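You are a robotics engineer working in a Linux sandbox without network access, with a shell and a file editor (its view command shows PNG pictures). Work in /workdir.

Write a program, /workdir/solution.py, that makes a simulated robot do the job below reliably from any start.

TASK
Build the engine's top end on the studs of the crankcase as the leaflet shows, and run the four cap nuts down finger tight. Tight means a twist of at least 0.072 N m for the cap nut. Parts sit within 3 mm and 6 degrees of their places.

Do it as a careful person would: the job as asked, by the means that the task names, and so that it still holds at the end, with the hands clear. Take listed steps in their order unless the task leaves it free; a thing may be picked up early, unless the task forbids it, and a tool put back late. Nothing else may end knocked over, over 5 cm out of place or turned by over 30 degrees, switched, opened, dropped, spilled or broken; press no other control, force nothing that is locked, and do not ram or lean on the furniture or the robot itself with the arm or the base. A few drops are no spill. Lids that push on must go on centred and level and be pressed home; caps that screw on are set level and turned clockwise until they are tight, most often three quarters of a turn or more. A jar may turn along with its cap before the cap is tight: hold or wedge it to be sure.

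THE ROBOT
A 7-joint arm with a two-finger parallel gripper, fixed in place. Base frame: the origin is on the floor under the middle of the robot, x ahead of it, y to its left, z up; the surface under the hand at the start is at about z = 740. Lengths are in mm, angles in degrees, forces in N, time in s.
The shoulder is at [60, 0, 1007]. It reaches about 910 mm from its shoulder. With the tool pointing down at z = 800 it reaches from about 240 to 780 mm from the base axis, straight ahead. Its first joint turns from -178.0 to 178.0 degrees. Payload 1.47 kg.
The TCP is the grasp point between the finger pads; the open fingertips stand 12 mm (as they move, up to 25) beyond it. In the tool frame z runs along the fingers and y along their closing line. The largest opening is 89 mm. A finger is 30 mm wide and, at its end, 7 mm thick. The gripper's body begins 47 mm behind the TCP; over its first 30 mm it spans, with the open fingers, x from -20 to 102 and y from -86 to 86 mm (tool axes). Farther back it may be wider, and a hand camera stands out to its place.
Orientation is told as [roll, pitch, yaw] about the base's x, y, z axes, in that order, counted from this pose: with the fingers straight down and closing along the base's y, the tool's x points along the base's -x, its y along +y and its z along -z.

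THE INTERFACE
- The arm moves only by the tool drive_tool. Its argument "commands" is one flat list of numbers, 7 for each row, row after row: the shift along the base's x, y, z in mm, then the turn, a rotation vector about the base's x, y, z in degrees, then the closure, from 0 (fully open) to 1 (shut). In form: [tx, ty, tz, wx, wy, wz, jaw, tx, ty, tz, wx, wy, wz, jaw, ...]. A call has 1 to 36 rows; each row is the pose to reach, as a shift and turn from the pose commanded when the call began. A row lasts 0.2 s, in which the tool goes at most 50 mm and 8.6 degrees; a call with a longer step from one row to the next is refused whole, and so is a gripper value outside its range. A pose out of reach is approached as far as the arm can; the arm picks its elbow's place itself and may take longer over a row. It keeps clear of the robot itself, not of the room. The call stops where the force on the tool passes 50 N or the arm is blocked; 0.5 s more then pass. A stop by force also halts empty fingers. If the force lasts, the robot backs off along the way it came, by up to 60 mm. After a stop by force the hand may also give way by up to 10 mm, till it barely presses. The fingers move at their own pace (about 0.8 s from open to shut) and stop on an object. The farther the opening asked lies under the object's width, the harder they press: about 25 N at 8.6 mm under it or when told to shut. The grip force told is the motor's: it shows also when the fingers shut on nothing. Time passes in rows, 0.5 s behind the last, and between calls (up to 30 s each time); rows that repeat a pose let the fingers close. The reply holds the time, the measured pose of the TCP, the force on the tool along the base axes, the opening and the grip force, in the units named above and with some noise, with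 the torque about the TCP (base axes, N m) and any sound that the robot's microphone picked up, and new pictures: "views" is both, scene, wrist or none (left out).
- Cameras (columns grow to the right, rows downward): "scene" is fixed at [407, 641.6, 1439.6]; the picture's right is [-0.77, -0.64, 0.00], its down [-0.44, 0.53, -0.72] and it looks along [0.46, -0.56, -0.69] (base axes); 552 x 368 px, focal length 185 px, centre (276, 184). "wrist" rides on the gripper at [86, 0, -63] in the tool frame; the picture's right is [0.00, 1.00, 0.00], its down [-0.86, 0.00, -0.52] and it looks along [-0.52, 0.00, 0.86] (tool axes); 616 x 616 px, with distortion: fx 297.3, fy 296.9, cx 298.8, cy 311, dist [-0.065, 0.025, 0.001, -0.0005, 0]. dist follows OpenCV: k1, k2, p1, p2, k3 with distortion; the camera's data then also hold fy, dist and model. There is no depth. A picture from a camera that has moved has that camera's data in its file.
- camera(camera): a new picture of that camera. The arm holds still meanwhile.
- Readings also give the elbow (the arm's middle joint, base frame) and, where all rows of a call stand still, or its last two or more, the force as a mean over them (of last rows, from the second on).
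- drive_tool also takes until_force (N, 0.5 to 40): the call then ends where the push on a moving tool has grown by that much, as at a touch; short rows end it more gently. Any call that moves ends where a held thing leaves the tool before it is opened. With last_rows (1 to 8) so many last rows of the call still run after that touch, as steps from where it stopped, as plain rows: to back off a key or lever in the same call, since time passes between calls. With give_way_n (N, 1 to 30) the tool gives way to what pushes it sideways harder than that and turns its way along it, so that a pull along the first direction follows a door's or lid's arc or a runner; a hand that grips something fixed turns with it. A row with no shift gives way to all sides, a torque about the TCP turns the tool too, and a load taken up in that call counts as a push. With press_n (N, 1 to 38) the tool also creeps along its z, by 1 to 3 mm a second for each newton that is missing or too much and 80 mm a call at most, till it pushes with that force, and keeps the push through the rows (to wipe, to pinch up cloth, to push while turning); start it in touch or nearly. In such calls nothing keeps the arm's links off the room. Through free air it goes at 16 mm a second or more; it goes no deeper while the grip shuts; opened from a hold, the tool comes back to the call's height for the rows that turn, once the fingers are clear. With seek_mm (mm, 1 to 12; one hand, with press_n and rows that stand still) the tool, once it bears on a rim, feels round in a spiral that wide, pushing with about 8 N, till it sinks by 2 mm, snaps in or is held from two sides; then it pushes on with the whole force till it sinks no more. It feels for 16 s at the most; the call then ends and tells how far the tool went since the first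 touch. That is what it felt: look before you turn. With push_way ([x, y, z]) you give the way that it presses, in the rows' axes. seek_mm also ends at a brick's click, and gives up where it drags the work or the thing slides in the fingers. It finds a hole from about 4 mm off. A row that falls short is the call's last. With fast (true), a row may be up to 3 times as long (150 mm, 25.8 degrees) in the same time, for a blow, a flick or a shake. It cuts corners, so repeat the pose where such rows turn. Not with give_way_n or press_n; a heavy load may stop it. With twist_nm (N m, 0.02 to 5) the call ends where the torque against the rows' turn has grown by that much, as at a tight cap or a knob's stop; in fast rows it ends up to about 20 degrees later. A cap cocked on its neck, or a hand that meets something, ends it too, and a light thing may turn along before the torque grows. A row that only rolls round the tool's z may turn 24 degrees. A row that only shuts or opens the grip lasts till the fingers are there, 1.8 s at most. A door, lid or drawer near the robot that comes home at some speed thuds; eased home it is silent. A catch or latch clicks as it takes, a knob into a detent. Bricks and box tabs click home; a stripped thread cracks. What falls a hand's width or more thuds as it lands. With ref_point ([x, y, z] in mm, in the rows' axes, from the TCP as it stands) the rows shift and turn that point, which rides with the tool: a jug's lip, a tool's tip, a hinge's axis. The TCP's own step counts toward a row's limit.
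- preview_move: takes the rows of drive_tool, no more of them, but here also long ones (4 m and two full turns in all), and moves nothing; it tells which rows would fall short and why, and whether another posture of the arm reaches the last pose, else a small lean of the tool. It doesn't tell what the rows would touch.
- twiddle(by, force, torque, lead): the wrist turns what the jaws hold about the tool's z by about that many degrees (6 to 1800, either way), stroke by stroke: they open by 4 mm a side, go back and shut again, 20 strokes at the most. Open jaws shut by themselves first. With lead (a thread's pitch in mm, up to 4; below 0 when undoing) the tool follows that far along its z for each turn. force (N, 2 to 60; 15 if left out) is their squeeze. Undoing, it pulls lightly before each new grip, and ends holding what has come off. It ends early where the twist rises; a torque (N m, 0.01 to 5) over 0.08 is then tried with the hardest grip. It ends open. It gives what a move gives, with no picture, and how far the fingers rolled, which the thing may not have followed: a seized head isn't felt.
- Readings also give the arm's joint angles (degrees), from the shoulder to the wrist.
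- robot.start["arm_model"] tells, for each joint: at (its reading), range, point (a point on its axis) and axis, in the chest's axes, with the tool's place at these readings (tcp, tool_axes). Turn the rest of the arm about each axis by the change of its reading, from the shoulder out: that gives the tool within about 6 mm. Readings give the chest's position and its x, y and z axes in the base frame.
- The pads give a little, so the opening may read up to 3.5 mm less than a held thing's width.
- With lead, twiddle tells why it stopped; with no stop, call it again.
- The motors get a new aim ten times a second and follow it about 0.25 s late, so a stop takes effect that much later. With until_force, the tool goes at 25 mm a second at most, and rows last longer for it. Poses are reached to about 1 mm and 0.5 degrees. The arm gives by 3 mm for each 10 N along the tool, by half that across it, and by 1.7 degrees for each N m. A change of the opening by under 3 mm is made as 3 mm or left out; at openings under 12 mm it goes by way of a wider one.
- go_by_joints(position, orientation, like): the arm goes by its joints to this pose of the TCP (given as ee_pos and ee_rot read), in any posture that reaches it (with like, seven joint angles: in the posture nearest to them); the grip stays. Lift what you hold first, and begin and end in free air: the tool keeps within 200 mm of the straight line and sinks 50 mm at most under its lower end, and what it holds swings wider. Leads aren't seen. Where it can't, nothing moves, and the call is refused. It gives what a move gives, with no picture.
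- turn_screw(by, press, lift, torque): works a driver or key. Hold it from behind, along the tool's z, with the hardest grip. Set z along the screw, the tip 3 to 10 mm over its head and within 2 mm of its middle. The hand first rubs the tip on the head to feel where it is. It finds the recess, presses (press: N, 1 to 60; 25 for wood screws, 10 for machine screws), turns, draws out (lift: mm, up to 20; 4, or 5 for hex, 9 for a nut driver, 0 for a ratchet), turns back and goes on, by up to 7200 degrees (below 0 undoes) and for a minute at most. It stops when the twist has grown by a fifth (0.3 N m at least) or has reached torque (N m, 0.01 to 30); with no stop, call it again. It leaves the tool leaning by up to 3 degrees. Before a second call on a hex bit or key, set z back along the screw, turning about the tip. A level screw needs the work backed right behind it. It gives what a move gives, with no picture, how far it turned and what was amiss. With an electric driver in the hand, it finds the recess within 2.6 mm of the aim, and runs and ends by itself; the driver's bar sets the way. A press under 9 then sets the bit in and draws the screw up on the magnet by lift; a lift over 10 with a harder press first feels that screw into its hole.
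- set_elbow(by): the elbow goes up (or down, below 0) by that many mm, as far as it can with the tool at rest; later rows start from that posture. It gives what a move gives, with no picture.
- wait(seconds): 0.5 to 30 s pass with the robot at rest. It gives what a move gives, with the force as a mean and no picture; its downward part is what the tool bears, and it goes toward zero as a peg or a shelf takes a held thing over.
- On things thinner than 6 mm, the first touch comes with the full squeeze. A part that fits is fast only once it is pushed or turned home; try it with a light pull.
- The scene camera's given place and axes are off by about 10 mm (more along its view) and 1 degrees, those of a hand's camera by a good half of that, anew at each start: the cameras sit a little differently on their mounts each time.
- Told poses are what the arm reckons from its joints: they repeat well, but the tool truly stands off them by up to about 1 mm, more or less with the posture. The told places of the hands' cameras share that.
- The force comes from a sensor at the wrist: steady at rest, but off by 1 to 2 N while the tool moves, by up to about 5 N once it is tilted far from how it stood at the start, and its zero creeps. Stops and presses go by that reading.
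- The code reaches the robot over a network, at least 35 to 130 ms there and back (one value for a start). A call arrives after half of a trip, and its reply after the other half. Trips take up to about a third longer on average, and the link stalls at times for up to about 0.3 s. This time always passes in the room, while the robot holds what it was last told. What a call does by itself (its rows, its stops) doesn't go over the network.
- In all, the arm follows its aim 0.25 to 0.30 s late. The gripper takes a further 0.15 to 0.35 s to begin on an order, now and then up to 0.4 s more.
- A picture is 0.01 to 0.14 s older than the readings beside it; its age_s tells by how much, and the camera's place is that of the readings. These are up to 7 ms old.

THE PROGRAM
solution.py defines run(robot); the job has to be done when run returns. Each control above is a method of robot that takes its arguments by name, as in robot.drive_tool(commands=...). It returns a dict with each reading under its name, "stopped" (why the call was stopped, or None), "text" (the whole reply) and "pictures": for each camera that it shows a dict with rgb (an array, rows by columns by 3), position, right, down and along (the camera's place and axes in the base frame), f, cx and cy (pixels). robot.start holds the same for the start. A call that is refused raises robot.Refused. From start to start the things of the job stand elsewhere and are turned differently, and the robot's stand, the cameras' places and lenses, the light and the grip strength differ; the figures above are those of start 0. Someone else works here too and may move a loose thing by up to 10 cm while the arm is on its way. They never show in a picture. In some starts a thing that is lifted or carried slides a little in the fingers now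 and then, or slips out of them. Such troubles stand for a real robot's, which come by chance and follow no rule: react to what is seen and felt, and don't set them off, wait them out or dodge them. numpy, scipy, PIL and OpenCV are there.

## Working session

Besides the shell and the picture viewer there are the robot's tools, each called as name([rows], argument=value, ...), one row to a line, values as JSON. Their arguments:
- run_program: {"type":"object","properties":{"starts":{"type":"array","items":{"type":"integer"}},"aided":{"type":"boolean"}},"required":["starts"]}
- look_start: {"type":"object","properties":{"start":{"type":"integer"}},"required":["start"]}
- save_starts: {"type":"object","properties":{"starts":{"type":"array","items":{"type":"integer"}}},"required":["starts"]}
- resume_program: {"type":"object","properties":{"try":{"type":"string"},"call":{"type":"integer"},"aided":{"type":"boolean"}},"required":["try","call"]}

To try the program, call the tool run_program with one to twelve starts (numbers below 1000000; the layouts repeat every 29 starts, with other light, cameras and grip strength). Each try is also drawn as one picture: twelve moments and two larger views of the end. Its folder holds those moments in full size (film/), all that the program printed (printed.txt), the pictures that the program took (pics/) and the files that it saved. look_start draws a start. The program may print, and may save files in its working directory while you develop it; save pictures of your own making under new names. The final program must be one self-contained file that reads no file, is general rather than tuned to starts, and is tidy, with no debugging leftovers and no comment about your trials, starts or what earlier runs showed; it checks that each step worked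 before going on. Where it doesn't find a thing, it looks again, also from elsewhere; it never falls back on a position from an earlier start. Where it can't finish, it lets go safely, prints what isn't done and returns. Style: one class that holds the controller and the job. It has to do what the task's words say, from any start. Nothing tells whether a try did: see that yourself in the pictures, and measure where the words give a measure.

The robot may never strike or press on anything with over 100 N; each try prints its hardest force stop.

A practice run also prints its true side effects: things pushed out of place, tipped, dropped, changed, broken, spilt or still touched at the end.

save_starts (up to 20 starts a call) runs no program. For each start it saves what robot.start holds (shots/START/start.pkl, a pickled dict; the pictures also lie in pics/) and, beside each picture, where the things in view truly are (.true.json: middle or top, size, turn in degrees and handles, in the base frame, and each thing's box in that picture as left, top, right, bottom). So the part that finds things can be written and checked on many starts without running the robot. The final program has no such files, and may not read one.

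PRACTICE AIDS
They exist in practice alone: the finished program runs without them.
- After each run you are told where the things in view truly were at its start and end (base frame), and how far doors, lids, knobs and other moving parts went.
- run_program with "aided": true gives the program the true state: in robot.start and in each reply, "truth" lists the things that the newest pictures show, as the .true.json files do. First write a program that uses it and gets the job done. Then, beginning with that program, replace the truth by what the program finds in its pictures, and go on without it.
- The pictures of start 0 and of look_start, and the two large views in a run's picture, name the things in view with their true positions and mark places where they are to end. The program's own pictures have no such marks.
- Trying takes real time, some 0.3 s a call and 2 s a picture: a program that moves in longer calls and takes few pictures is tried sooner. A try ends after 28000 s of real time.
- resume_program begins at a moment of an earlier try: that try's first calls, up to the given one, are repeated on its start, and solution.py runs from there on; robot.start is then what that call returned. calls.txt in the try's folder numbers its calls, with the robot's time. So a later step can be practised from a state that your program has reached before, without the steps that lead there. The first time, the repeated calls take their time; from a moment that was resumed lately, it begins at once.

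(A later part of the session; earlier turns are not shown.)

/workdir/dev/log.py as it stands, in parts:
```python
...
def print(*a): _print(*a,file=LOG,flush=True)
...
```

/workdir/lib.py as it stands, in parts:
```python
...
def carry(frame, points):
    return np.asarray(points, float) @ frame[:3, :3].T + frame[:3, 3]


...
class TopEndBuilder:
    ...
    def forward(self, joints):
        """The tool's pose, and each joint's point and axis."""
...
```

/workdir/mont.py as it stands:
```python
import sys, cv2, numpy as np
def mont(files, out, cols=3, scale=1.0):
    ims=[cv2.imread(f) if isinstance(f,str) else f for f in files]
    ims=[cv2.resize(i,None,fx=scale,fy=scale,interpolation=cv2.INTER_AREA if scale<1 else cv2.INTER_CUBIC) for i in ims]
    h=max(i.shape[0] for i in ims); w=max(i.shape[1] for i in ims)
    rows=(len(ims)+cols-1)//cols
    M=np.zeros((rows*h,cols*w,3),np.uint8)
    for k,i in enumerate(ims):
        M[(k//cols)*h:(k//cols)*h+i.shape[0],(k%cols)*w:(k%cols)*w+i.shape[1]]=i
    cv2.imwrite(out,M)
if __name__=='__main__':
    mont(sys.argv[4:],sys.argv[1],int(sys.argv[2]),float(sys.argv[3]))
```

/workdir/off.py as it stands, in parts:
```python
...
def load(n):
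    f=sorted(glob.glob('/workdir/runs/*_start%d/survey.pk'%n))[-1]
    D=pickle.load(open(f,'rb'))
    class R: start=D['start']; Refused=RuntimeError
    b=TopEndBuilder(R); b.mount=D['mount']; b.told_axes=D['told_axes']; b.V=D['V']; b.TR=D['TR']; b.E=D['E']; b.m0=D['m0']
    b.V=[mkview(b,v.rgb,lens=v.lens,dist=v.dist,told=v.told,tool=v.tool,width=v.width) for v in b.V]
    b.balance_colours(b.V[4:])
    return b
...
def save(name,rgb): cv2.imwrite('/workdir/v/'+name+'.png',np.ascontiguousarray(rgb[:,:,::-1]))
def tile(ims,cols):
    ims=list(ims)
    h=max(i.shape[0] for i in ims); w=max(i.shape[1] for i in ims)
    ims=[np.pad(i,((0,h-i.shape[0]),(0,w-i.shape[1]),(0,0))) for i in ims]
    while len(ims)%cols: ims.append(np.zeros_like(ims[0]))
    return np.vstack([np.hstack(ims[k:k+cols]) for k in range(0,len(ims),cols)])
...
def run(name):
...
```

```bash
cd /workdir; awk '/^(61[6-9]|62[0-9]|63[0-6]|67[3-9]|68[0-4]|79[5-9]|80[0-9]|81[0-9]|82[0-5]) /' runs/054_start193/moves.txt | sed "s/'views': 'wrist'//" | cut -c1-250; grep -A3 '^800 ' runs/054_start193/moves.txt | cut -c1-700 | head -20
```

```text
616 drive_tool 2 {} t 1135.5 [307.6, 550.6, 1030.2] [0.1, 0.0, -90.2] F [0.5, 0.6, -0.1] w 12.1 27.6 q [62.7, 26.5, 4.5, 71.2, -2.1, 82.3, -22.8]
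617 drive_tool 12 {'until_force': 4} t 1138.7 [307.4, 551.1, 1019.4] [0.1, 0.0, -90.2] F [0.5, 0.7, 0.0] w 12.1 28.1 q [62.6, 26.5, 4.6, 73.0, -2.2, 80.5, -22.7]
618 twiddle 0 {'by': 720, 'force': 15, 'torque': 0.12, 'lead': 1} t 1179.2 [307.6, 551.1, 1017.1] [0.4, -0.1, 89.8] F [0.37, 0.83, -0.24] w 19.2 0.0 q [69.7, 26.6, -5.7, 73.3, 2.9, 80.4, 154.3]
619 drive_tool 22 {} t 1184.2 [308.7, 551.3, 1017.5] [0.3, 0.0, 126.4] F [0.3, 0.8, -0.3] w 19.2 0.1 q [65.8, 26.8, -0.2, 72.7, 0.2, 80.7, 119.2]
620 drive_tool 22 {} t 1189.2 [308.3, 551.6, 1017.5] [0.3, 0.0, 162.9] F [0.3, 0.6, -0.3] w 19.2 0.1 q [62.0, 27.0, 5.4, 72.6, -2.5, 80.8, 84.3]
621 drive_tool 22 {} t 1194.1 [308.0, 551.8, 1017.6] [0.3, 0.1, -160.5] F [0.3, 0.7, -0.2] w 19.2 0.1 q [58.2, 27.1, 10.9, 72.7, -5.3, 80.8, 49.3]
622 drive_tool 22 {} t 1199.1 [308.7, 551.6, 1017.5] [0.0, -0.1, -123.6] F [0.3, 0.7, -0.1] w 19.2 0.0 q [54.0, 27.6, 16.6, 72.7, -7.7, 80.9, 13.7]
623 drive_tool 20 {} t 1203.7 [308.6, 551.2, 1017.5] [0.0, 0.0, -90.3] F [0.4, 0.6, -0.2] w 19.2 0.0 q [50.4, 28.0, 21.8, 72.9, -10.2, 81.0, -18.2]
624 drive_tool 1 {} t 1204.5 [307.5, 551.4, 1016.5] [0.0, 0.0, -90.4] F [0.2, 0.6, -0.1] w 19.2 0.1 q [50.5, 28.0, 21.8, 73.1, -10.2, 80.8, -18.0]
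625 drive_tool 1 {} t 1205.3 [307.4, 551.6, 1017.8] [0.0, 0.0, -90.4] F [0.3, 0.8, 0.1] w 19.2 0.0 q [50.5, 27.9, 21.8, 72.9, -10.2, 81.0, -18.1]
626 drive_tool 1 {} t 1206.1 [307.2, 550.7, 1016.8] [0.0, 0.0, -89.8] F [0.3, 0.8, -0.2] w 19.2 0.1 q [50.3, 27.7, 21.9, 73.5, -10.1, 80.7, -18.6]
627 twiddle 0 {'by': 720, 'force': 15, 'torque': 0.12, 'lead': 1} t 1247.5 [307.6, 551.0, 1014.1] [0.2, 0.3, 89.5] F [0.45, 0.7, -0.24] w 19.2 0.1 q [66.1, 26.8, -0.4, 73.3, 0.2, 80.3, 156.1]
628 drive_tool 22 {} t 1252.5 [307.8, 550.8, 1015.6] [0.3, 0.1, 52.9] F [0.7, 0.6, -0.2] w 19.2 0.0 q [102.9, 38.4, -58.9, 72.2, 32.5, 86.3, 175.2]
629 drive_tool 22 {} t 1255.5 [307.8, 550.1, 1014.1] [0.2, 0.1, 37.1] F [0.6, 0.7, -0.4] w 19.2 0.1 q [103.7, 79.6, -119.3, 68.7, 90.6, 121.1, 175.3]
630 twiddle 0 {'by': 720, 'force': 15, 'torque': 0.12, 'lead': 1} t 1312.9 [307.4, 550.9, 1011.3] [0.0, -0.5, -143.4] F [0.89, 0.5, -0.16] w 19.2 0.1 q [86.8, 29.6, -30.3, 73.3, 14.8, 81.4, 20.9]
631 drive_tool 22 {} t 1317.9 [307.1, 551.1, 1010.7] [0.0, -0.6, 179.8] F [0.7, 0.5, 0.0] w 19.2 0.1 q [89.7, 30.3, -34.7, 73.7, 17.4, 81.4, 56.3]
632 drive_tool 22 {} t 1322.9 [307.5, 550.8, 1011.7] [0.3, -0.5, 143.3] F [0.4, 0.5, -0.1] w 19.2 0.1 q [92.5, 31.4, -39.3, 73.5, 20.1, 82.0, 91.2]
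633 drive_tool 22 {} t 1327.9 [307.9, 550.9, 1011.5] [0.1, -0.3, 106.9] F [0.6, 0.6, 0.0] w 19.2 0.0 q [95.8, 32.6, -44.3, 73.8, 22.6, 82.2, 126.2]
634 drive_tool 22 {} t 1332.9 [307.7, 550.4, 1011.5] [0.2, -0.1, 70.3] F [0.5, 0.5, -0.3] w 19.2 0.1 q [100.0, 35.1, -51.7, 73.7, 27.2, 83.5, 160.3]
635 drive_tool 20 {} t 1337.6 [307.5, 550.4, 1011.3] [0.3, 0.0, 37.3] F [0.5, 0.4, -0.2] w 19.2 0.1 q [105.1, 78.0, -116.3, 69.4, 87.6, 118.7, 175.0]
636 twiddle 0 {'by': 720, 'force': 15, 'torque': 0.12, 'lead': 1} t 1358.2 [307.8, 550.9, 1011.4] [0.2, -0.3, -162.4] F [0.32, 0.48, -0.09] w 19.2 0.0 q [108.9, 65.2, -98.6, 69.1, 69.0, 106.4, 17.3]
673 drive_tool 2 {} t 1424.2 [229.8, 552.6, 1030.3] [0.1, 0.2, -90.0] F [0.4, 0.2, 0.3] w 13.9 28.4 q [67.3, 20.3, 7.2, 80.5, -2.6, 79.2, -15.5]
674 drive_tool 12 {'until_force': 4} t 1427.4 [230.1, 552.1, 1019.0] [0.1, 0.1, -90.0] F [0.6, 0.2, 0.2] w 13.9 28.1 q [67.2, 20.2, 7.3, 82.4, -2.6, 77.4, -15.5]
675 twiddle 0 {'by': 720, 'force': 15, 'torque': 0.12, 'lead': 1} t 1467.6 [229.8, 551.9, 1016.6] [0.5, 0.2, 89.4] F [0.54, 0.23, 0.36] w 21.9 0.1 q [71.8, 20.5, 1.1, 82.1, 0.0, 77.7, 163.5]
676 drive_tool 22 {} t 1472.6 [229.8, 551.6, 1017.0] [0.4, -0.1, 57.4] F [0.9, 0.3, 0.2] w 21.9 0.1 q [119.8, 36.3, -68.2, 81.2, 33.9, 84.6, 175.2]
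677 twiddle 0 {'by': 720, 'force': 15, 'torque': 0.12, 'lead': 1} t 1493.6 [229.6, 551.7, 1017.0] [0.4, -0.1, 57.5] F [0.8, 0.3, 0.2] w 12.1 27.4 q [119.8, 36.3, -68.1, 81.2, 33.8, 84.6, 175.2]
678 twiddle 0 {'by': np.float64(-1080.0), 'force': 15, 'torque': 0.24, 'lead': -1.0} t 1497.2 [229.6, 551.7, 1017.0] [0.4, -0.1, 57.5] F [0.9, 0.3, 0.1] w 12.1 27.9 q [119.8, 36.3, -68.1, 81.2, 33.8, 84.6, 175.2]
679 drive_tool 1 {} t 1498.0 [229.6, 551.7, 1017.0] [0.4, -0.1, 57.5] F [0.76, 0.26, 0.1] w 12.1 28.1 q [119.8, 36.3, -68.1, 81.2, 33.8, 84.6, 175.2]
680 drive_tool 2 {} t 1499.0 [229.6, 551.7, 1017.0] [0.4, -0.1, 57.5] F [0.74, 0.27, 0.11] w 12.1 28.0 q [119.8, 36.3, -68.1, 81.2, 33.8, 84.6, 175.2]
681 drive_tool 5 {'until_force': 20} t 1500.6 [229.4, 551.7, 1019.0] [0.2, 0.4, 57.4] F [3.4, 3.3, -16.8] w 12.1 27.6 q [119.2, 36.4, -67.8, 80.3, 33.6, 85.5, 175.4]
682 drive_tool 1 {} t 1502.6 [229.4, 551.7, 1019.1] [0.2, 0.4, 57.5] F [0.64, -0.11, -0.17] w 22.4 0.1 q [119.1, 36.4, -67.7, 80.2, 33.6, 85.5, 175.4]
683 drive_tool 2 {} t 1503.6 [229.5, 551.7, 1019.0] [0.2, 0.4, 57.5] F [0.67, 0.07, 0.13] w 22.4 0.1 q [119.1, 36.4, -67.7, 80.2, 33.6, 85.5, 175.4]
684 drive_tool 4 {} t 1505.0 [229.8, 551.6, 1054.0] [0.3, -0.1, 57.5] F [0.4, 0.2, 0.1] w 22.4 0.0 q [117.9, 36.6, -69.7, 74.6, 34.3, 90.7, 175.7]
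795 drive_tool 2 {} t 1817.2 [269.7, 512.4, 1030.2] [0.2, -0.1, -89.9] F [0.9, 0.8, 0.4] w 13.3 28.3 q [67.7, 15.1, 0.2, 87.6, -0.3, 77.4, -22.1]
796 drive_tool 12 {'until_force': 4} t 1820.4 [269.3, 512.2, 1018.6] [0.1, -0.2, -90.0] F [0.2, 1.0, 0.7] w 12.1 27.3 q [67.6, 15.1, 0.3, 89.3, -0.3, 75.7, -22.1]
797 twiddle 0 {'by': 720, 'force': 15, 'torque': 0.12, 'lead': 1} t 1860.9 [269.4, 512.9, 1017.0] [0.2, 0.6, 90.0] F [0.6, 0.69, 0.58] w 19.2 0.1 q [65.1, 15.7, 3.3, 88.7, -1.0, 76.3, 158.4]
798 drive_tool 22 {} t 1866.1 [269.3, 512.8, 1017.4] [0.1, 0.3, 53.4] F [0.9, 0.8, 0.3] w 19.2 0.0 q [120.4, 31.7, -70.5, 87.8, 30.0, 82.1, 174.9]
799 drive_tool 22 {} t 1867.5 [269.0, 512.8, 1016.7] [0.0, 0.3, 51.1] F [0.8, 0.8, 0.8] w 19.2 0.0 q [122.2, 34.7, -74.6, 87.6, 33.6, 83.6, 175.2]
800 twiddle 0 {'by': 720, 'force': 15, 'torque': 0.12, 'lead': 1} t 1886.4 [269.3, 512.4, 1016.7] [0.0, 0.3, 50.5] F [0.7, 0.8, 0.5] w 13.6 27.5 q [122.2, 34.8, -74.7, 87.6, 33.6, 83.6, 175.7]
801 twiddle 0 {'by': np.float64(-1043.9999999999918), 'force': 15, 'torque': 0.24, 'lead': -1.0} t 1888.8 [269.3, 512.4, 1016.7] [0.0, 0.3, 50.5] F [0.6, 0.7, 0.5] w 13.6 28.2 q [122.2, 34.8, -74.7, 87.6, 33.6, 83.6, 175.7]
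802 drive_tool 1 {} t 1889.6 [269.3, 512.4, 1016.7] [0.0, 0.3, 50.5] F [0.61, 0.56, 0.51] w 13.6 28.1 q [122.2, 34.8, -74.7, 87.6, 33.6, 83.6, 175.7]
803 drive_tool 2 {} t 1890.6 [269.3, 512.4, 1016.7] [0.0, 0.3, 50.5] F [0.59, 0.56, 0.51] w 13.6 27.8 q [122.2, 34.8, -74.7, 87.6, 33.6, 83.6, 175.7]
804 drive_tool 5 {'until_force': 20} t 1891.6 [269.3, 512.4, 1016.7] [0.0, 0.3, 50.5] F [0.6, 0.4, 0.7] w 13.6 27.8 q [122.2, 34.8, -74.7, 87.6, 33.6, 83.6, 175.7]
805 drive_tool 1 {} t 1892.8 [269.3, 512.4, 1016.7] [0.0, 0.3, 50.5] F [0.63, 0.52, 0.52] w 22.8 0.1 q [122.2, 34.8, -74.7, 87.6, 33.6, 83.6, 175.7]
806 drive_tool 2 {} t 1893.8 [269.3, 512.4, 1016.7] [0.0, 0.3, 50.5] F [0.59, 0.5, 0.51] w 22.8 0.1 q [122.2, 34.8, -74.7, 87.6, 33.6, 83.6, 175.7]
807 drive_tool 4 {} t 1894.6 [269.3, 512.4, 1016.7] [0.0, 0.3, 50.5] F [0.5, 0.5, 0.5] w 22.8 0.0 q [122.2, 34.8, -74.7, 87.6, 33.6, 83.6, 175.7]
808 drive_tool 4 {} t 1895.4 [269.3, 512.4, 1016.7] [0.0, 0.3, 50.5] F [0.6, 0.5, 0.6] w 22.8 0.0 q [122.2, 34.8, -74.7, 87.6, 33.6, 83.6, 175.7]
809 drive_tool 3 {} t 1896.3 [269.3, 512.4, 1016.7] [0.0, 0.3, 50.5] F [0.5, 0.4, 0.6] w 22.8 0.1 q [122.2, 34.8, -74.7, 87.6, 33.6, 83.6, 175.7]
810 drive_tool 3 {} t 1897.2 [269.3, 512.4, 1016.7] [0.0, 0.3, 50.5] F [0.4, 0.5, 0.6] w 22.8 0.0 q [122.2, 34.8, -74.7, 87.6, 33.6, 83.6, 175.7]
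811 drive_tool 7 {} t 1898.0 [269.3, 512.4, 1016.7] [0.0, 0.3, 50.5] F [0.5, 0.4, 0.5] w 22.8 0.1 q [122.2, 34.8, -74.7, 87.6, 33.6, 83.6, 175.7]
812 drive_tool 3 {} t 1899.0 [269.3, 512.4, 1016.7] [0.0, 0.3, 50.5] F [0.7, 0.4, 0.4] w 22.8 0.0 q [122.2, 34.8, -74.7, 87.6, 33.6, 83.6, 175.7]
813 drive_tool 4 {} t 1899.8 [269.3, 512.4, 1016.7] [0.0, 0.3, 50.5] F [0.5, 0.4, 0.5] w 22.8 0.1 q [122.2, 34.8, -74.7, 87.6, 33.6, 83.6, 175.7]
814 drive_tool 2 {} t 1900.8 [269.3, 512.4, 1016.7] [0.0, 0.3, 50.5] F [0.6, 0.4, 0.5] w 22.8 0.1 q [122.2, 34.8, -74.7, 87.6, 33.6, 83.6, 175.7]
815 drive_tool 2 {} t 1901.7 [269.3, 512.4, 1016.7] [0.0, 0.3, 50.5] F [0.7, 0.5, 0.6] w 22.8 0.0 q [122.2, 34.8, -74.7, 87.6, 33.6, 83.6, 175.7]
816 drive_tool 7 {} t 1902.5 [269.3, 512.4, 1016.7] [0.0, 0.3, 50.5] F [0.7, 0.4, 0.5] w 22.8 0.1 q [122.2, 34.8, -74.7, 87.6, 33.6, 83.6, 175.7]
817 drive_tool 2 {} t 1903.4 [269.3, 512.4, 1016.7] [0.0, 0.3, 50.5] F [0.7, 0.6, 0.6] w 22.8 0.0 q [122.2, 34.8, -74.7, 87.6, 33.6, 83.6, 175.7]
818 drive_tool 4 {} t 1904.2 [269.3, 512.4, 1016.7] [0.0, 0.3, 50.5] F [0.6, 0.4, 0.4] w 22.8 0.0 q [122.2, 34.8, -74.7, 87.6, 33.6, 83.6, 175.7]
819 drive_tool 3 {} t 1905.2 [269.3, 512.4, 1016.7] [0.0, 0.3, 50.5] F [0.5, 0.4, 0.4] w 22.8 0.0 q [122.2, 34.8, -74.7, 87.6, 33.6, 83.6, 175.7]
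820 drive_tool 3 {} t 1906.0 [269.3, 512.4, 1016.7] [0.0, 0.3, 50.5] F [0.5, 0.3, 0.6] w 22.8 0.1 q [122.2, 34.8, -74.7, 87.6, 33.6, 83.6, 175.7]
821 drive_tool 7 {} t 1906.8 [269.3, 512.4, 1016.7] [0.0, 0.3, 50.5] F [0.5, 0.6, 0.6] w 22.8 0.1 q [122.2, 34.8, -74.7, 87.6, 33.6, 83.6, 175.7]
822 drive_tool 3 {} t 1907.8 [269.3, 512.4, 1016.7] [0.0, 0.3, 50.5] F [0.7, 0.4, 0.6] w 22.8 0.1 q [122.2, 34.8, -74.7, 87.6, 33.6, 83.6, 175.7]
823 drive_tool 4 {} t 1908.6 [269.3, 512.4, 1016.7] [0.0, 0.3, 50.5] F [0.7, 0.5, 0.5] w 22.8 0.1 q [122.2, 34.8, -74.7, 87.6, 33.6, 83.6, 175.7]
824 drive_tool 3 {} t 1909.5 [269.3, 512.4, 1016.7] [0.0, 0.3, 50.5] F [0.7, 0.5, 0.5] w 22.8 0.2 q [122.2, 34.8, -74.7, 87.6, 33.6, 83.6, 175.7]
825 drive_tool 3 {} t 1910.4 [269.3, 512.4, 1016.7] [0.0, 0.3, 50.5] F [0.4, 0.3, 0.6] w 22.8 0.1 q [122.2, 34.8, -74.7, 87.6, 33.6, 83.6, 175.7]
800 twiddle 0 {'by': 720, 'force': 15, 'torque': 0.12, 'lead': 1} t 1886.4 [269.3, 512.4, 1016.7] [0.0, 0.3, 50.5] F [0.7, 0.8, 0.5] w 13.6 27.5 q [122.2, 34.8, -74.7, 87.6, 33.6, 83.6, 175.7]
t: 1886.4
ee_pos: [269.3, 512.4, 1016.7]
ee_rot: [0.0, 0.3, 50.5]
```

```bash
cd /workdir; grep -A12 '^807 ' runs/054_start193/moves.txt | cut -c1-400 | head -3; sed -n '/^807/,/^808/p' runs/054_start193/calls.txt | head; grep -n '^807\|^808' runs/054_start193/calls.txt; awk '/2504   tight/{f=1} f' runs/054_start172/log.txt | cut -c1-200 | head -30; awk '/^(83[0-9]|84[0-2]|87[0-9]|88[0-9]) /' runs/054_start172/moves.txt | sed "s/'views': 'wrist'//" | cut -c1-150
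```

```text
807 drive_tool 4 {} t 1894.6 [269.3, 512.4, 1016.7] [0.0, 0.3, 50.5] F [0.5, 0.5, 0.5] w 22.8 0.0 q [122.2, 34.8, -74.7, 87.6, 33.6, 83.6, 175.7]
808 drive_tool 4 {} t 1895.4 [269.3, 512.4, 1016.7] [0.0, 0.3, 50.5] F [0.6, 0.5, 0.6] w 22.8 0.0 q [122.2, 34.8, -74.7, 87.6, 33.6, 83.6, 175.7]
809 drive_tool 3 {} t 1896.3 [269.3, 512.4, 1016.7] [0.0, 0.3, 50.5] F [0.5, 0.4, 0.6] w 22.8 0.1 q [122.2, 34.8, -74.7, 87.6, 33.6, 83.6, 175.7]
807 1895.4 s drive_tool
808 1896.3 s drive_tool
807:807 1895.4 s drive_tool
808:808 1896.3 s drive_tool
2504   tight at -1.6
2516   fitted 0.80 [ 0.3 -1.   0. ] tilt 0.0
2516   examined True 
2516 == cap nut #1115 real 2355
no cap nut is in sight; trying again
2574 stock bk0.97 rk0.74
2602 stock bk0.99 rk0.79
no cap nut is in sight; trying again
2665 stock bk0.94 rk0.86
2688 stock bk0.99 rk0.86
no cap nut is in sight; trying again
2750 stock bk0.99 rk0.77 ct0.78
the cap nut can't be got at; trying again
2811 stock ct0.78 bk0.93 rk0.75
the cap nut can't be got at; trying again
2876 stock ct0.78 bk0.99 rk0.85
the cap nut can't be got at; trying again
2942 stock ct0.78 bk0.99 rk0.76
the cap nut can't be got at; trying again
3022 stock ct0.78 bk0.99 rk0.73
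the cap nut can't be got at; trying again
3076 stock ct0.78 bk0.98 rk0.81
the cap nut can't be got at; trying again
3142 stock ct0.78 bk0.98 rk0.75
the cap nut can't be got at; trying again
3206 stock ct0.78 bk0.95 rk0.86
the cap nut can't be got at; trying again
3273 stock ct0.78 bk0.89 rk0.83
the cap nut can't be got at; trying again
3332 stock ct0.78 bk0.91 rk0.79
830 drive_tool 1 {} t 1801.7 [453.6, 92.5, 793.5] [0.0, -0.1, -179.9] F [-0.26, -0.28, -0.68] w 25.9 0.1 q [20.5, 6.4, -7.1, 142.3, 1.6, 31.5, 11.9]
831 drive_tool 6 {'until_force': 6} t 1803.5 [453.7, 92.8, 768.2] [0.0, -0.2, -179.9] F [0.0, -0.6, -0.5] w 25.9 0.1 q [20.2, 10.6, -6.6, 142.5, 2.8, 
832 drive_tool 1 {} t 1804.3 [453.5, 92.7, 768.0] [0.0, -0.1, -179.9] F [-0.14, -0.66, -0.64] w 25.9 0.0 q [20.2, 10.6, -6.6, 142.6, 2.8, 27.0, 11.1]
833 drive_tool 1 {} t 1805.7 [453.5, 92.7, 768.0] [0.0, -0.2, -179.9] F [-0.18, -0.65, -0.67] w 13.7 22.8 q [20.2, 10.6, -6.6, 142.6, 2.8, 27.0, 11.1]
834 drive_tool 2 {} t 1806.7 [453.6, 92.7, 768.0] [0.0, -0.1, -179.9] F [-0.17, -0.68, -0.67] w 13.7 22.7 q [20.2, 10.6, -6.6, 142.6, 2.8, 27.0, 11.1]
835 drive_tool 6 {'until_force': 20} t 1808.5 [453.5, 92.8, 793.0] [0.0, -0.2, -179.9] F [-0.4, -0.7, -1.2] w 13.7 23.1 q [20.3, 6.4, -6.9, 142.3, 1.6
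836 drive_tool 4 {} t 1809.9 [453.5, 92.4, 818.1] [0.0, -0.1, -179.9] F [-0.5, -0.7, -1.0] w 13.7 22.8 q [20.3, 2.6, -7.0, 141.6, 0.6, 35.9, 12.7]
837 drive_tool 2 {} t 1810.9 [453.6, 92.6, 868.2] [0.0, -0.1, -179.9] F [0.0, -0.7, -0.9] w 13.7 23.2 q [20.1, -4.0, -6.9, 139.1, -0.6, 45.0, 13.6]
838 drive_tool 7 {} t 1813.0 [452.8, 92.8, 1042.7] [0.0, -0.2, -179.9] F [-0.1, -0.7, -1.2] w 13.7 23.5 q [24.1, -14.7, -9.5, 119.5, -2.4, 75.2, 15.4]
839 drive_tool 7 {} t 1815.0 [454.1, 268.7, 1044.5] [0.1, 0.1, -135.8] F [-0.1, -0.4, -0.8] w 0.0 18.4 q [34.5, -0.7, -0.1, 105.0, -0.1, 75.5, -9.8]
840 drive_tool 11 {} t 1818.7 [447.7, 560.6, 1048.5] [0.0, 11.0, -142.5] F [-0.3, -0.3, -0.6] w 0.0 18.5 q [52.7, 36.8, 6.9, 55.1, -8.2, 78.0, 21.4]
841 drive_tool 1 {} t 1820.3 [447.4, 561.1, 1022.8] [0.0, 11.0, -142.5] F [-0.2, -0.7, -0.6] w 0.0 18.0 q [52.4, 35.7, 7.0, 61.1, -8.2, 73.1, 21.9]
842 drive_tool 1 {} t 1821.0 [447.5, 561.1, 1023.2] [0.0, 11.1, -142.5] F [-0.18, -0.63, -0.64] w 0.0 19.0 q [52.4, 35.7, 7.0, 61.1, -8.3, 73.1, 21.9]
870 drive_tool 1 {} t 1887.0 [542.6, 274.3, 1005.8] [-0.2, -24.9, -178.9] F [0.0, 0.8, -0.9] w 28.1 0.1 q [20.0, 41.6, 9.6, 50.6, 5.3, 110.3, 28.2]
871 drive_tool 6 {'until_force': 6} t 1889.0 [542.4, 274.6, 980.6] [-0.1, -25.0, -178.9] F [0.0, 0.0, -0.8] w 28.1 0.1 q [19.7, 40.3, 9.4, 56.9, 5.2, 
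872 drive_tool 1 {} t 1889.8 [542.5, 274.7, 980.8] [-0.1, -24.9, -178.9] F [0.01, 0.09, -0.64] w 28.1 0.0 q [19.7, 40.3, 9.4, 56.9, 5.2, 105.4, 27.4]
873 drive_tool 1 {} t 1891.1 [542.5, 274.7, 980.8] [-0.1, -24.9, -178.9] F [-0.02, 0.07, -0.64] w 0.0 18.4 q [19.7, 40.3, 9.4, 56.9, 5.2, 105.4, 27.5]
874 drive_tool 2 {} t 1892.1 [542.5, 274.7, 980.8] [-0.1, -24.9, -178.9] F [-0.04, 0.05, -0.66] w 0.0 18.9 q [19.7, 40.3, 9.4, 56.9, 5.2, 105.4, 27.5]
875 drive_tool 1 {} t 1893.5 [542.5, 274.7, 980.8] [-0.1, -24.9, -178.9] F [-0.03, 0.03, -0.68] w 28.1 0.0 q [19.7, 40.3, 9.4, 56.9, 5.2, 105.4, 27.5]
876 drive_tool 2 {} t 1894.5 [542.5, 274.7, 980.8] [-0.1, -24.9, -178.9] F [-0.04, 0.0, -0.69] w 28.1 0.1 q [19.7, 40.3, 9.4, 56.9, 5.2, 105.4, 27.5]
877 drive_tool 4 {} t 1896.0 [542.8, 274.7, 1005.7] [-0.1, -24.9, -178.9] F [-0.1, 0.0, -1.1] w 28.1 0.1 q [20.0, 41.7, 9.5, 50.4, 5.2, 110.4, 28.2]
878 drive_tool 2 {} t 1897.1 [537.4, 271.0, 1056.0] [-0.1, -24.8, -178.9] F [-0.3, -0.1, -0.6] w 28.1 0.0 q [21.0, 46.5, 9.8, 33.7, 5.3, 122.2, 30.0]
879 drive_tool 15 {} t 1901.7 [369.3, 601.0, 1078.5] [0.2, 21.1, 173.6] F [-0.2, -1.0, -0.9] w 28.1 0.1 q [70.5, 46.5, -0.7, 34.4, -20.1, 93.9, 74.2]
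880 drive_tool 2 {} t 1902.7 [369.1, 600.3, 1029.2] [-0.2, 21.4, 173.4] F [-0.5, -0.8, -0.1] w 28.1 0.0 q [69.9, 39.0, -0.2, 55.3, -20.9, 80.9, 78.8]
881 drive_tool 1 {} t 1903.5 [369.4, 600.3, 1028.2] [-0.2, 21.3, 173.4] F [-0.4, -0.91, -0.25] w 28.1 0.1 q [69.8, 39.0, -0.1, 55.4, -20.9, 80.8, 78.8
882 drive_tool 17 {} t 1907.6 [620.0, 499.4, 1038.7] [0.0, 41.4, -93.1] F [0.1, 0.3, -0.1] w 28.1 0.0 q [12.9, 42.9, 35.6, 65.0, 10.5, 50.8, -56.8]
883 go_by_joints 0 {'position': [620.9155178889248, 498.29482949312614, 1037.907189369813], 'orientation': [0.0, 41.19999999999998, -93.57623530841516
884 drive_tool 1 {} t 1910.0 [621.6, 498.0, 1013.0] [0.1, 41.3, -93.3] F [0.3, -0.3, -0.4] w 28.1 0.1 q [32.1, 39.2, 3.0, 66.7, 38.4, 53.1, -70.6]
885 drive_tool 1 {} t 1910.8 [621.6, 498.1, 1012.9] [0.1, 41.3, -93.3] F [0.11, -0.3, -0.02] w 28.1 0.0 q [32.1, 39.2, 2.9, 66.7, 38.4, 53.1, -70.6]
886 drive_tool 1 {} t 1911.9 [621.2, 498.3, 1037.9] [0.1, 41.3, -93.3] F [0.5, -0.3, -0.2] w 28.1 0.1 q [32.1, 38.9, 2.7, 63.5, 37.1, 56.1, -68.2]
887 drive_tool 22 {} t 1917.0 [617.2, 416.1, 1028.4] [0.1, 21.2, 147.3] F [-0.4, -1.0, -0.7] w 28.1 0.0 q [56.5, 51.5, -34.6, 39.6, 6.7, 85.9, 67.9]
888 drive_tool 1 {} t 1917.8 [617.4, 415.9, 1028.1] [0.1, 21.2, 147.4] F [-0.37, -0.96, -0.69] w 28.1 0.0 q [56.5, 51.5, -34.6, 39.6, 6.8, 85.9, 67.9]
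889 drive_tool 22 {} t 1923.0 [386.0, 442.3, 1029.6] [-4.1, 19.1, -68.6] F [-0.2, -0.3, -0.4] w 28.1 0.1 q [48.5, 9.8, -2.6, 97.4, 20.9, 69.7, -72.8]
```

View /workdir/runs/054_start172/film.png

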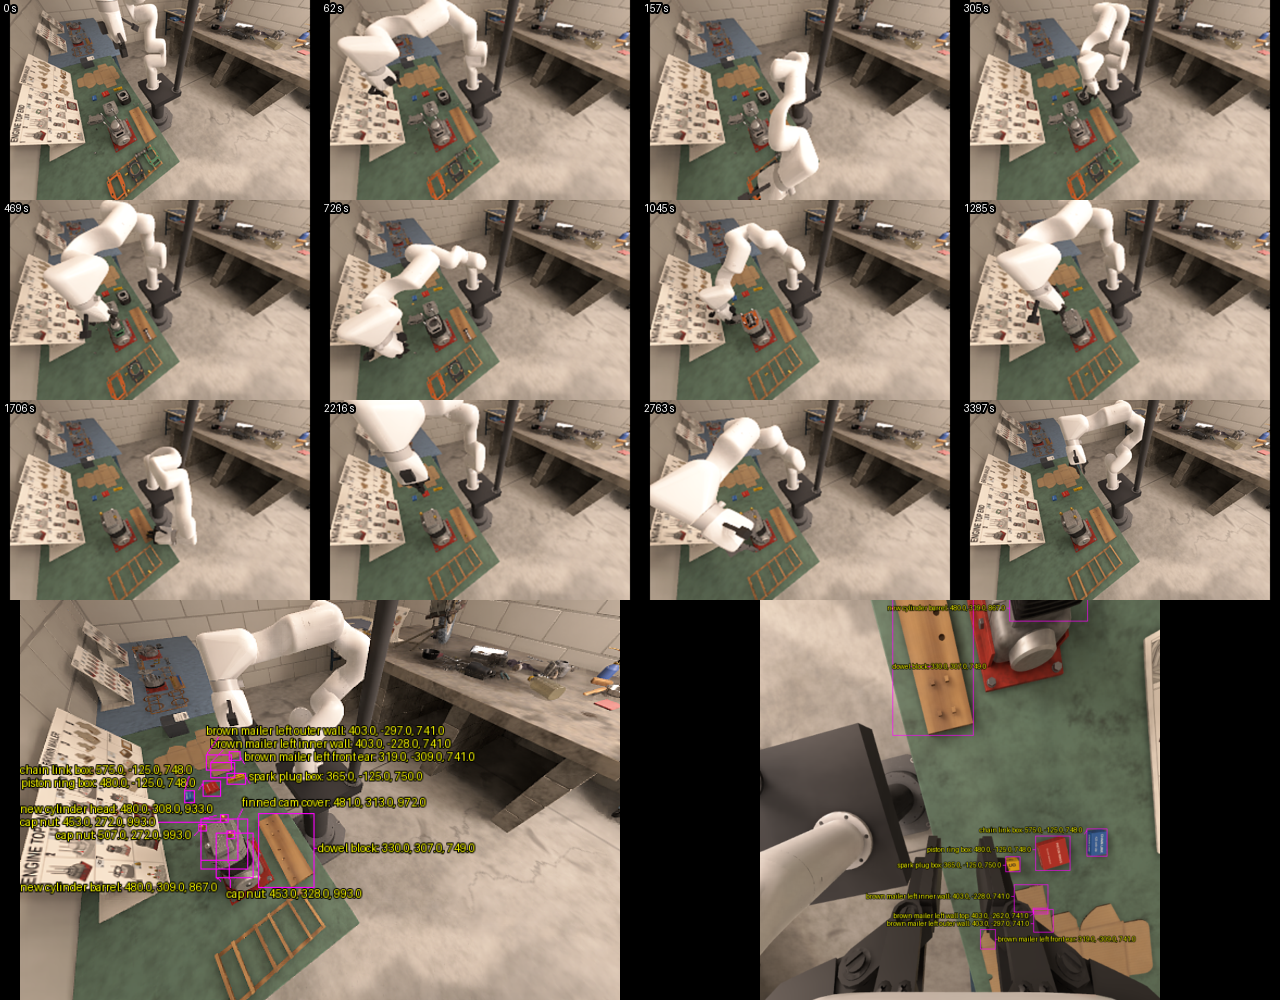

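View /workdir/runs/054_start185/film.png

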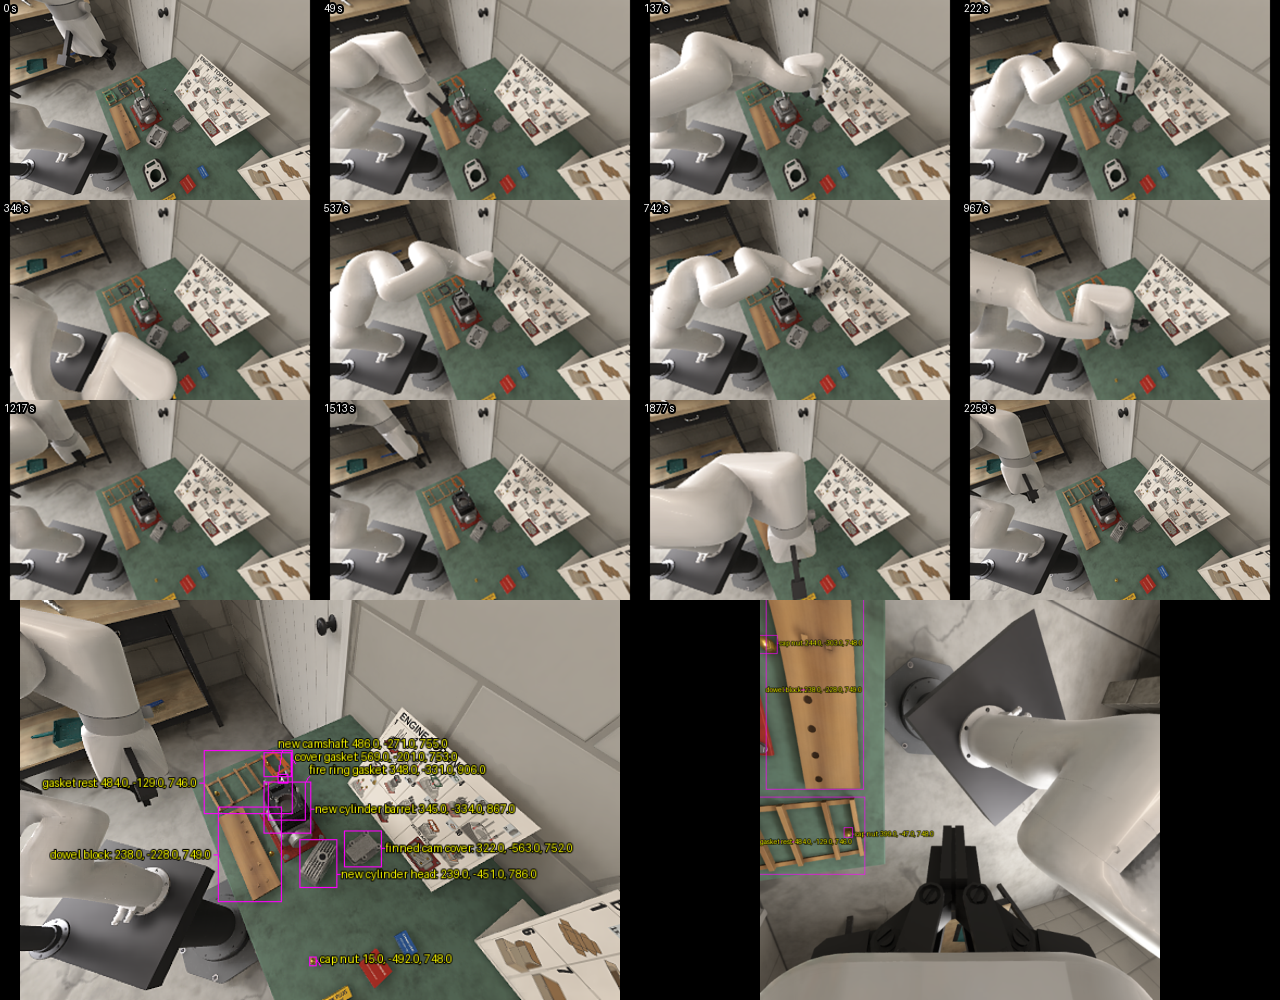

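```bash
cd /workdir; awk '/== head/{f=1} f' runs/054_start185/log.txt | cut -c1-250 | head -12; tail -8 runs/054_start185/log.txt | cut -c1-300; grep -h "has left the fingers" -B1 runs/0{41,44,50,54}*/log.txt | grep -v '^--' | paste - - | sed 's/stopped in row.*the \([a-z ]*\) has left.*/\1/' | awk '{$1=$1};1' | cut -c1-80
```

```text
 947 == head #470 real 908
 959   locate head [166, -19, 53] r474 moved 0.7 
 959   take head lean 0 roll 0 open 38 cost 0.4 seat 
 975   confirm 0.88 [0.  0.1 0.1] 
 984   held w26.9
      #493 drive z1078.1 F[0.0, -0.1, 0.5] w0.0 stopped in row 5: the held thing left the tool; the commanded pose is now the measured one {"joints allow a turn about the tool's z of": [190.0, -150.0], 'heard': 'thud', 'stopped in row 5': 'the held t
the head has left the fingers; trying again
1043 stock bk0.99 rk0.76 cr0.90 ct0.86 ct0.62 ct0.89 ct0.79 ct0.73 ct0.71
1072 stock bk0.98 rk0.70 cr0.88 ct0.88 ct0.62 ct0.89 ct0.81 ct0.78 ct0.71
1091   fitted 0.40 [ 0.3  0.2 -0.5] tilt 3.8
1096   fitted 0.39 [ 0.1  0.3 41.8] tilt 4.2
1096   fitted 0.43 [ 1.1  0.2 -1. ] tilt 2.5
2177 stock bk0.91 rk0.75 cr0.90 ct0.86 ct0.60 ct0.86 ct0.80 ct0.76 ct0.64
2212 stock bk0.96 rk0.76 cr0.89 ct0.85 ct0.57 ct0.88 ct0.83 ct0.81 ct0.67
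no head is in sight; trying again
      #948 go_by z1039.3 F[0.3, 0.0, 0.1] w0.0 the arm was blocked; the commanded pose is now the measured one {'the forearm leant on something, up to 26 N': '', 'stops so far': 1}
      #950 drive z1038.4 F[0.7, 0.5, 0.2] w0.0 stopped in row 3: the arm was blocked (arm near the robot's body); the commanded pose is now the measured one {"joints allow a turn about the tool's z of": [200.0, 0.0], 'stops so far': 2, 'stopped in row 3': "the arm was blocked (arm near the robot's b
the arm did not get where it was sent: stopped in row 3: the arm was blocked (arm near the robot's body); the commanded pose is now the measured one; trying again
Stopped: the arm did not get where it was sent: stopped in row 3: the arm was blocked (arm near the robot's body); the commanded pose is now the measured one. Not fitted: head, camshaft, cover gasket, cover, cap nut, cap nut, cap nut, cap nut.
real 2089 cpu 430 MB 387
#65 drive z1045.9 F[0.1, -0.3, 0.3] w0.0 dowel
#652 drive z1043.4 F[0.0, 0.3, 0.3] w0.0 cap nut
#777 drive z971.7 F[0.2, -0.3, 0.5] w0.0 cap nut
#760 drive z1031.5 F[0.5, 0.0, 5.6] w0.0 cap nut
2269 stock bk0.99 rk0.75 ct0.70 the cap nut has left the fingers; trying again
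#381 drive z1047.3 F[1.0, 0.2, -0.1] w0.0 dowel
1143 inspect [0. 0. 0.] [0. 0. 0.] true-est [ 1.1 -0.9 -57. ] tilt 0/0 yaw 0.1 t
#63 drive z1017.3 F[0.0, 0.0, -0.4] w0.0 dowel
#598 drive z1041.1 F[-0.3, -0.7, -1.2] w70.7 cover gasket
#98 drive z1068.0 F[0.3, 0.4, 0.3] w0.0 dowel
#745 drive z975.6 F[-1.0, -0.6, 0.4] w0.0 cap nut
#835 drive z826.4 F[-0.8, -0.2, 0.9] w0.0 cap nut
#352 drive z901.4 F[-0.4, -0.6, 0.4] w8.8 fire ring gasket
#584 drive z1052.2 F[-1.0, 0.1, 0.1] w9.2 cover
#89 drive z892.8 F[0.8, 0.5, -0.5] w0.0 dowel
#326 drive z1013.6 F[0.6, 0.7, 0.1] w0.0 barrel
#401 drive z1075.3 F[-0.1, 0.2, 0.0] w0.0 head
#178 drive z821.8 F[0.6, 0.2, -1.2] w69.6 base gasket
#567 drive z896.0 F[0.3, -0.1, -0.7] w33.6 cover
#624 drive z796.7 F[0.2, 0.0, -0.4] w30.0 cover
#782 drive z1046.7 F[0.6, -0.3, 0.0] w0.0 cap nut
#172 drive z794.8 F[-0.4, -0.7, -0.1] w0.0 dowel
#720 drive z1068.5 F[0.7, 0.3, 0.7] w0.0 cap nut
#198 drive z1046.6 F[0.0, -0.5, -1.0] w0.0 dowel
#545 drive z795.0 F[0.2, -0.5, -1.6] w70.1 fire ring gasket
#1050 go_by z994.6 F[-2.7, 0.4, -0.5] w0.0 the held thing left the tool; the com
#257 drive z848.9 F[0.3, 0.0, -0.2] w0.0 barrel
#593 drive z1045.9 F[0.4, 0.0, -0.7] w33.7 cover
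#839 drive z1044.5 F[-0.1, -0.4, -0.8] w0.0 cap nut
#980 drive z804.7 F[0.0, 0.0, -0.8] w0.0 cap nut
#267 drive z894.4 F[-0.1, -0.5, 0.0] w0.0 dowel
#493 drive z1078.1 F[0.0, -0.1, 0.5] w0.0 head
```

```bash
cd /workdir; awk '/^(94[0-9]|950) /' runs/054_start185/moves.txt | sed "s/'views': 'wrist'//" | cut -c1-420; grep -h "leant\|blocked" runs/0{44,50,54}*/log.txt | cut -c1-200; grep -c go_by_joints runs/054*/moves.txt; grep -c set_elbow runs/054*/moves.txt
```

```text
940 drive_tool 1 {} t 2233.7 [305.4, 98.8, 978.6] [0.1, -8.8, -53.7] F [-0.04, -0.68, 0.92] w 0.0 22.3 q [30.3, -44.6, -0.9, 152.4, -9.9, 71.3, -93.5]
941 drive_tool 2 {} t 2234.9 [305.9, 98.9, 1028.8] [0.2, -8.8, -53.7] F [0.5, -0.7, 1.1] w 0.0 22.6 q [30.5, -44.8, -0.7, 144.4, -9.4, 79.4, -94.7]
942 drive_tool 22 {} t 2239.9 [526.7, -66.7, 1054.6] [14.6, 9.6, 158.1] F [-0.1, -0.5, 1.8] w 0.0 22.9 q [-7.2, -5.1, 6.7, 110.4, -17.3, 71.9, 27.6]
943 drive_tool 10 {} t 2242.7 [587.1, -205.5, 1021.3] [-0.1, 21.1, 89.6] F [0.0, -0.7, 2.2] w 0.0 22.9 q [-12.3, 12.6, -1.4, 95.6, -21.8, 68.2, 84.2]
944 drive_tool 1 {} t 2243.5 [586.9, -205.3, 1021.7] [0.0, 21.1, 89.7] F [0.06, -0.8, 2.21] w 0.0 22.6 q [-12.3, 12.5, -1.4, 95.5, -21.8, 68.3, 84.1]
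945 drive_tool 19 {} t 2248.1 [482.3, -317.4, 1021.9] [0.2, 21.0, -147.9] F [-0.4, -1.4, -0.2] w 0.0 22.3 q [-41.8, 5.2, -3.4, 104.8, 22.7, 66.7, -85.7]
946 drive_tool 1 {} t 2248.9 [482.6, -317.2, 1021.9] [0.2, 21.0, -147.9] F [-0.33, -1.07, -0.04] w 0.0 22.9 q [-41.8, 5.2, -3.4, 104.7, 22.6, 66.7, -85.6]
947 drive_tool 22 {} t 2254.7 [277.1, -158.1, 1021.1] [0.1, 21.2, 76.2] F [0.2, -0.5, 1.5] w 0.0 22.2 q [-74.9, -64.7, 38.4, 148.9, 18.1, 75.9, 49.5]
948 go_by_joints 0 {'position': [277.6361115681374, -157.748269410449, 1021.5476527986997], 'orientation': [0.0, 21.199999999999992, 76.15197270558369], 'like': [-17.879870760977294, -46.727822322044204, 0.000563915645856138, 148.54500443145287, -21.676143957300585, 77.57216152507385, 90.58339245844375]} t 2256.7 [219.8, -85.0, 1039.3] [21.2, 8.2, 49.7] F [0.3, 0.0, 0.1] w 0.0 22.6 q [-69.4, -47.7, 29.9, 136.8, 10.3,
949 drive_tool 1 {} t 2257.6 [220.0, -85.3, 1038.2] [21.1, 8.2, 49.7] F [-0.07, 0.04, 0.79] w 0.0 22.8 q [-69.4, -47.7, 29.9, 136.9, 10.3, 106.5, 81.1]
950 drive_tool 22 {} t 2259.1 [222.1, -93.1, 1038.4] [20.5, 4.4, 54.9] F [0.7, 0.5, 0.2] w 0.0 22.6 q [-74.3, -48.9, 31.0, 136.8, 12.2, 106.0, 71.0]
      #948 go_by z1039.3 F[0.3, 0.0, 0.1] w0.0 the arm was blocked; the commanded pose is now the measured one {'the forearm leant on something, up to 26 N': '', 'stops so far': 1}
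      #950 drive z1038.4 F[0.7, 0.5, 0.2] w0.0 stopped in row 3: the arm was blocked (arm near the robot's body); the commanded pose is now the measured one {"joints allow a turn about the tool's z of
the arm did not get where it was sent: stopped in row 3: the arm was blocked (arm near the robot's body); the commanded pose is now the measured one; trying again
Stopped: the arm did not get where it was sent: stopped in row 3: the arm was blocked (arm near the robot's body); the commanded pose is now the measured one. Not fitted: head, camshaft, cover gasket,
runs/054_start166/moves.txt:20
runs/054_start167/moves.txt:23
runs/054_start171/moves.txt:35
runs/054_start172/moves.txt:95
runs/054_start175/moves.txt:25
runs/054_start177/moves.txt:27
runs/054_start183/moves.txt:20
runs/054_start185/moves.txt:69
runs/054_start189/moves.txt:23
runs/054_start192/moves.txt:17
runs/054_start193/moves.txt:29
runs/054_start166/moves.txt:1
runs/054_start167/moves.txt:0
runs/054_start171/moves.txt:1
runs/054_start172/moves.txt:0
runs/054_start175/moves.txt:0
runs/054_start177/moves.txt:0
runs/054_start183/moves.txt:0
runs/054_start185/moves.txt:6
runs/054_start189/moves.txt:4
runs/054_start192/moves.txt:1
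runs/054_start193/moves.txt:0
```

```bash
cd /workdir; cat > /tmp/a1.py <<'E'
import sys; sys.path.insert(0,'/workdir')
from off import *
import re
b=run('054_start185')
for q in ([-74.9,-64.7,38.4,148.9,18.1,75.9,49.5],[-69.4,-47.7,29.9,136.9,10.3,106.5,81.1],[-17.9,-46.7,0,148.5,-21.7,77.6,90.6]):
    T,P,A=b.forward(np.array(q,float)); print(P[[3,5]].round(),T[:3,3].round(),carry(T,(100,0,-80)).round())
# distribution over all runs of nearest approach of wrist/tcp/camera to base axis and of elbow x
rows=[]
for f in glob.glob('/workdir/runs/05[04]*/moves.txt'):
    for l in open(f):
        m=re.search(r' q \[(.*?)\]',l)
        if m and l[0].isdigit():
            q=np.array(eval(m[1]),float); T,P,A=b.forward(q)
            rows.append((np.hypot(*(P[5,:2]-b.shoulder[:2])),np.hypot(*(T[:2,3]-b.shoulder[:2])),np.hypot(*(carry(T,(100,0,-80))[:2]-b.shoulder[:2])),P[3,0],P[3,1],q[1],q[2]))
R=np.array(rows)
for k,n in enumerate('wrist tcp cam elbowx elbowy j2 j3'.split()): print(n,np.percentile(R[:,k],[0,.1,1,5,50,95,99,100]).round())
E
python3 /tmp/a1.py; grep -A14 '^948 ' runs/054_start185/moves.txt | tail -14 | cut -c1-300; ls runs/054_start185/film | tail -4
```

```text
[[  27.  247. 1169.]
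 [ 254.  -13. 1234.]] [ 277. -159. 1021.] [ 262. -221. 1132.]
[[  19.  183. 1238.]
 [ 266.  -61. 1291.]] [ 220.  -86. 1039.] [ 184. -172. 1127.]
[[-109.   54. 1246.]
 [ 225.  -54. 1252.]] [ 278. -158. 1022.] [ 262. -220. 1133.]
wrist [127. 145. 205. 270. 462. 616. 636. 647.]
tcp [180. 234. 276. 358. 535. 709. 764. 807.]
cam [152. 202. 286. 354. 576. 763. 814. 864.]
elbowx [-215. -150.  -70.   13.  146.  281.  326.  356.]
elbowy [-284. -240. -170.  -82.   52.  223.  271.  296.]
j2 [-89. -61. -41. -21.  17.  57.  68.  91.]
j3 [-132.  -88.  -46.  -23.    2.   26.   40.   78.]
t: 2256.7
ee_pos: [219.8, -85.0, 1039.3]
ee_rot: [21.2, 8.2, 49.7]
wrist_force: [0.3, 0.0, 0.1]
ft_torque: [-0.02, 0.02, 0.04]
gripper_width: 0.0
gripper_force: 22.6
joint angles: [-69.4, -47.7, 29.9, 136.8, 10.3, 106.8, 81.1]
elbow: [18.9, 183.0, 1238.1]
the forearm leant on something, up to 26 N
chest position: [0.1, -0.3, 1007.0]
chest axes: [[1.0, 0.0, -0.0001], [0.0, 1.0, 0.0], [0.0001, 0.0, 1.0]]
stops so far: 1
stopped: the arm was blocked; the commanded pose is now the measured one
08_1217s.png
09_1513s.png
10_1877s.png
11_2259s.png
```

```bash
cd /workdir; python3 - <<'E'
import sys; sys.path.insert(0,'/workdir')
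from off import *
ims=[cv2.imread(f)[:,:,::-1] for f in ('runs/054_start185/film/11_2259s.png','runs/054_start172/film/11_3397s.png','start0/pics/000_scene.png',sorted(glob.glob('runs/054_start193/film/*'))[0])]
print([i.shape for i in ims])
save('a',tile([cv2.resize(i,(828,552)) for i in ims],2))
for n in ('054_start185','054_start172','054_start193'):
    import json
    d=json.load(open(sorted(glob.glob('runs/%s/pics/*scene.json'%n))[0])); print(n,d['position'])
E
```

```text
[(400, 640, 3), (400, 640, 3), (368, 552, 3), (400, 640, 3)]
054_start185 [57.3, -498.0, 1436.9]
054_start172 [395.1, 642.2, 1438.1]
054_start193 [218.4, 645.1, 1435.8]
```

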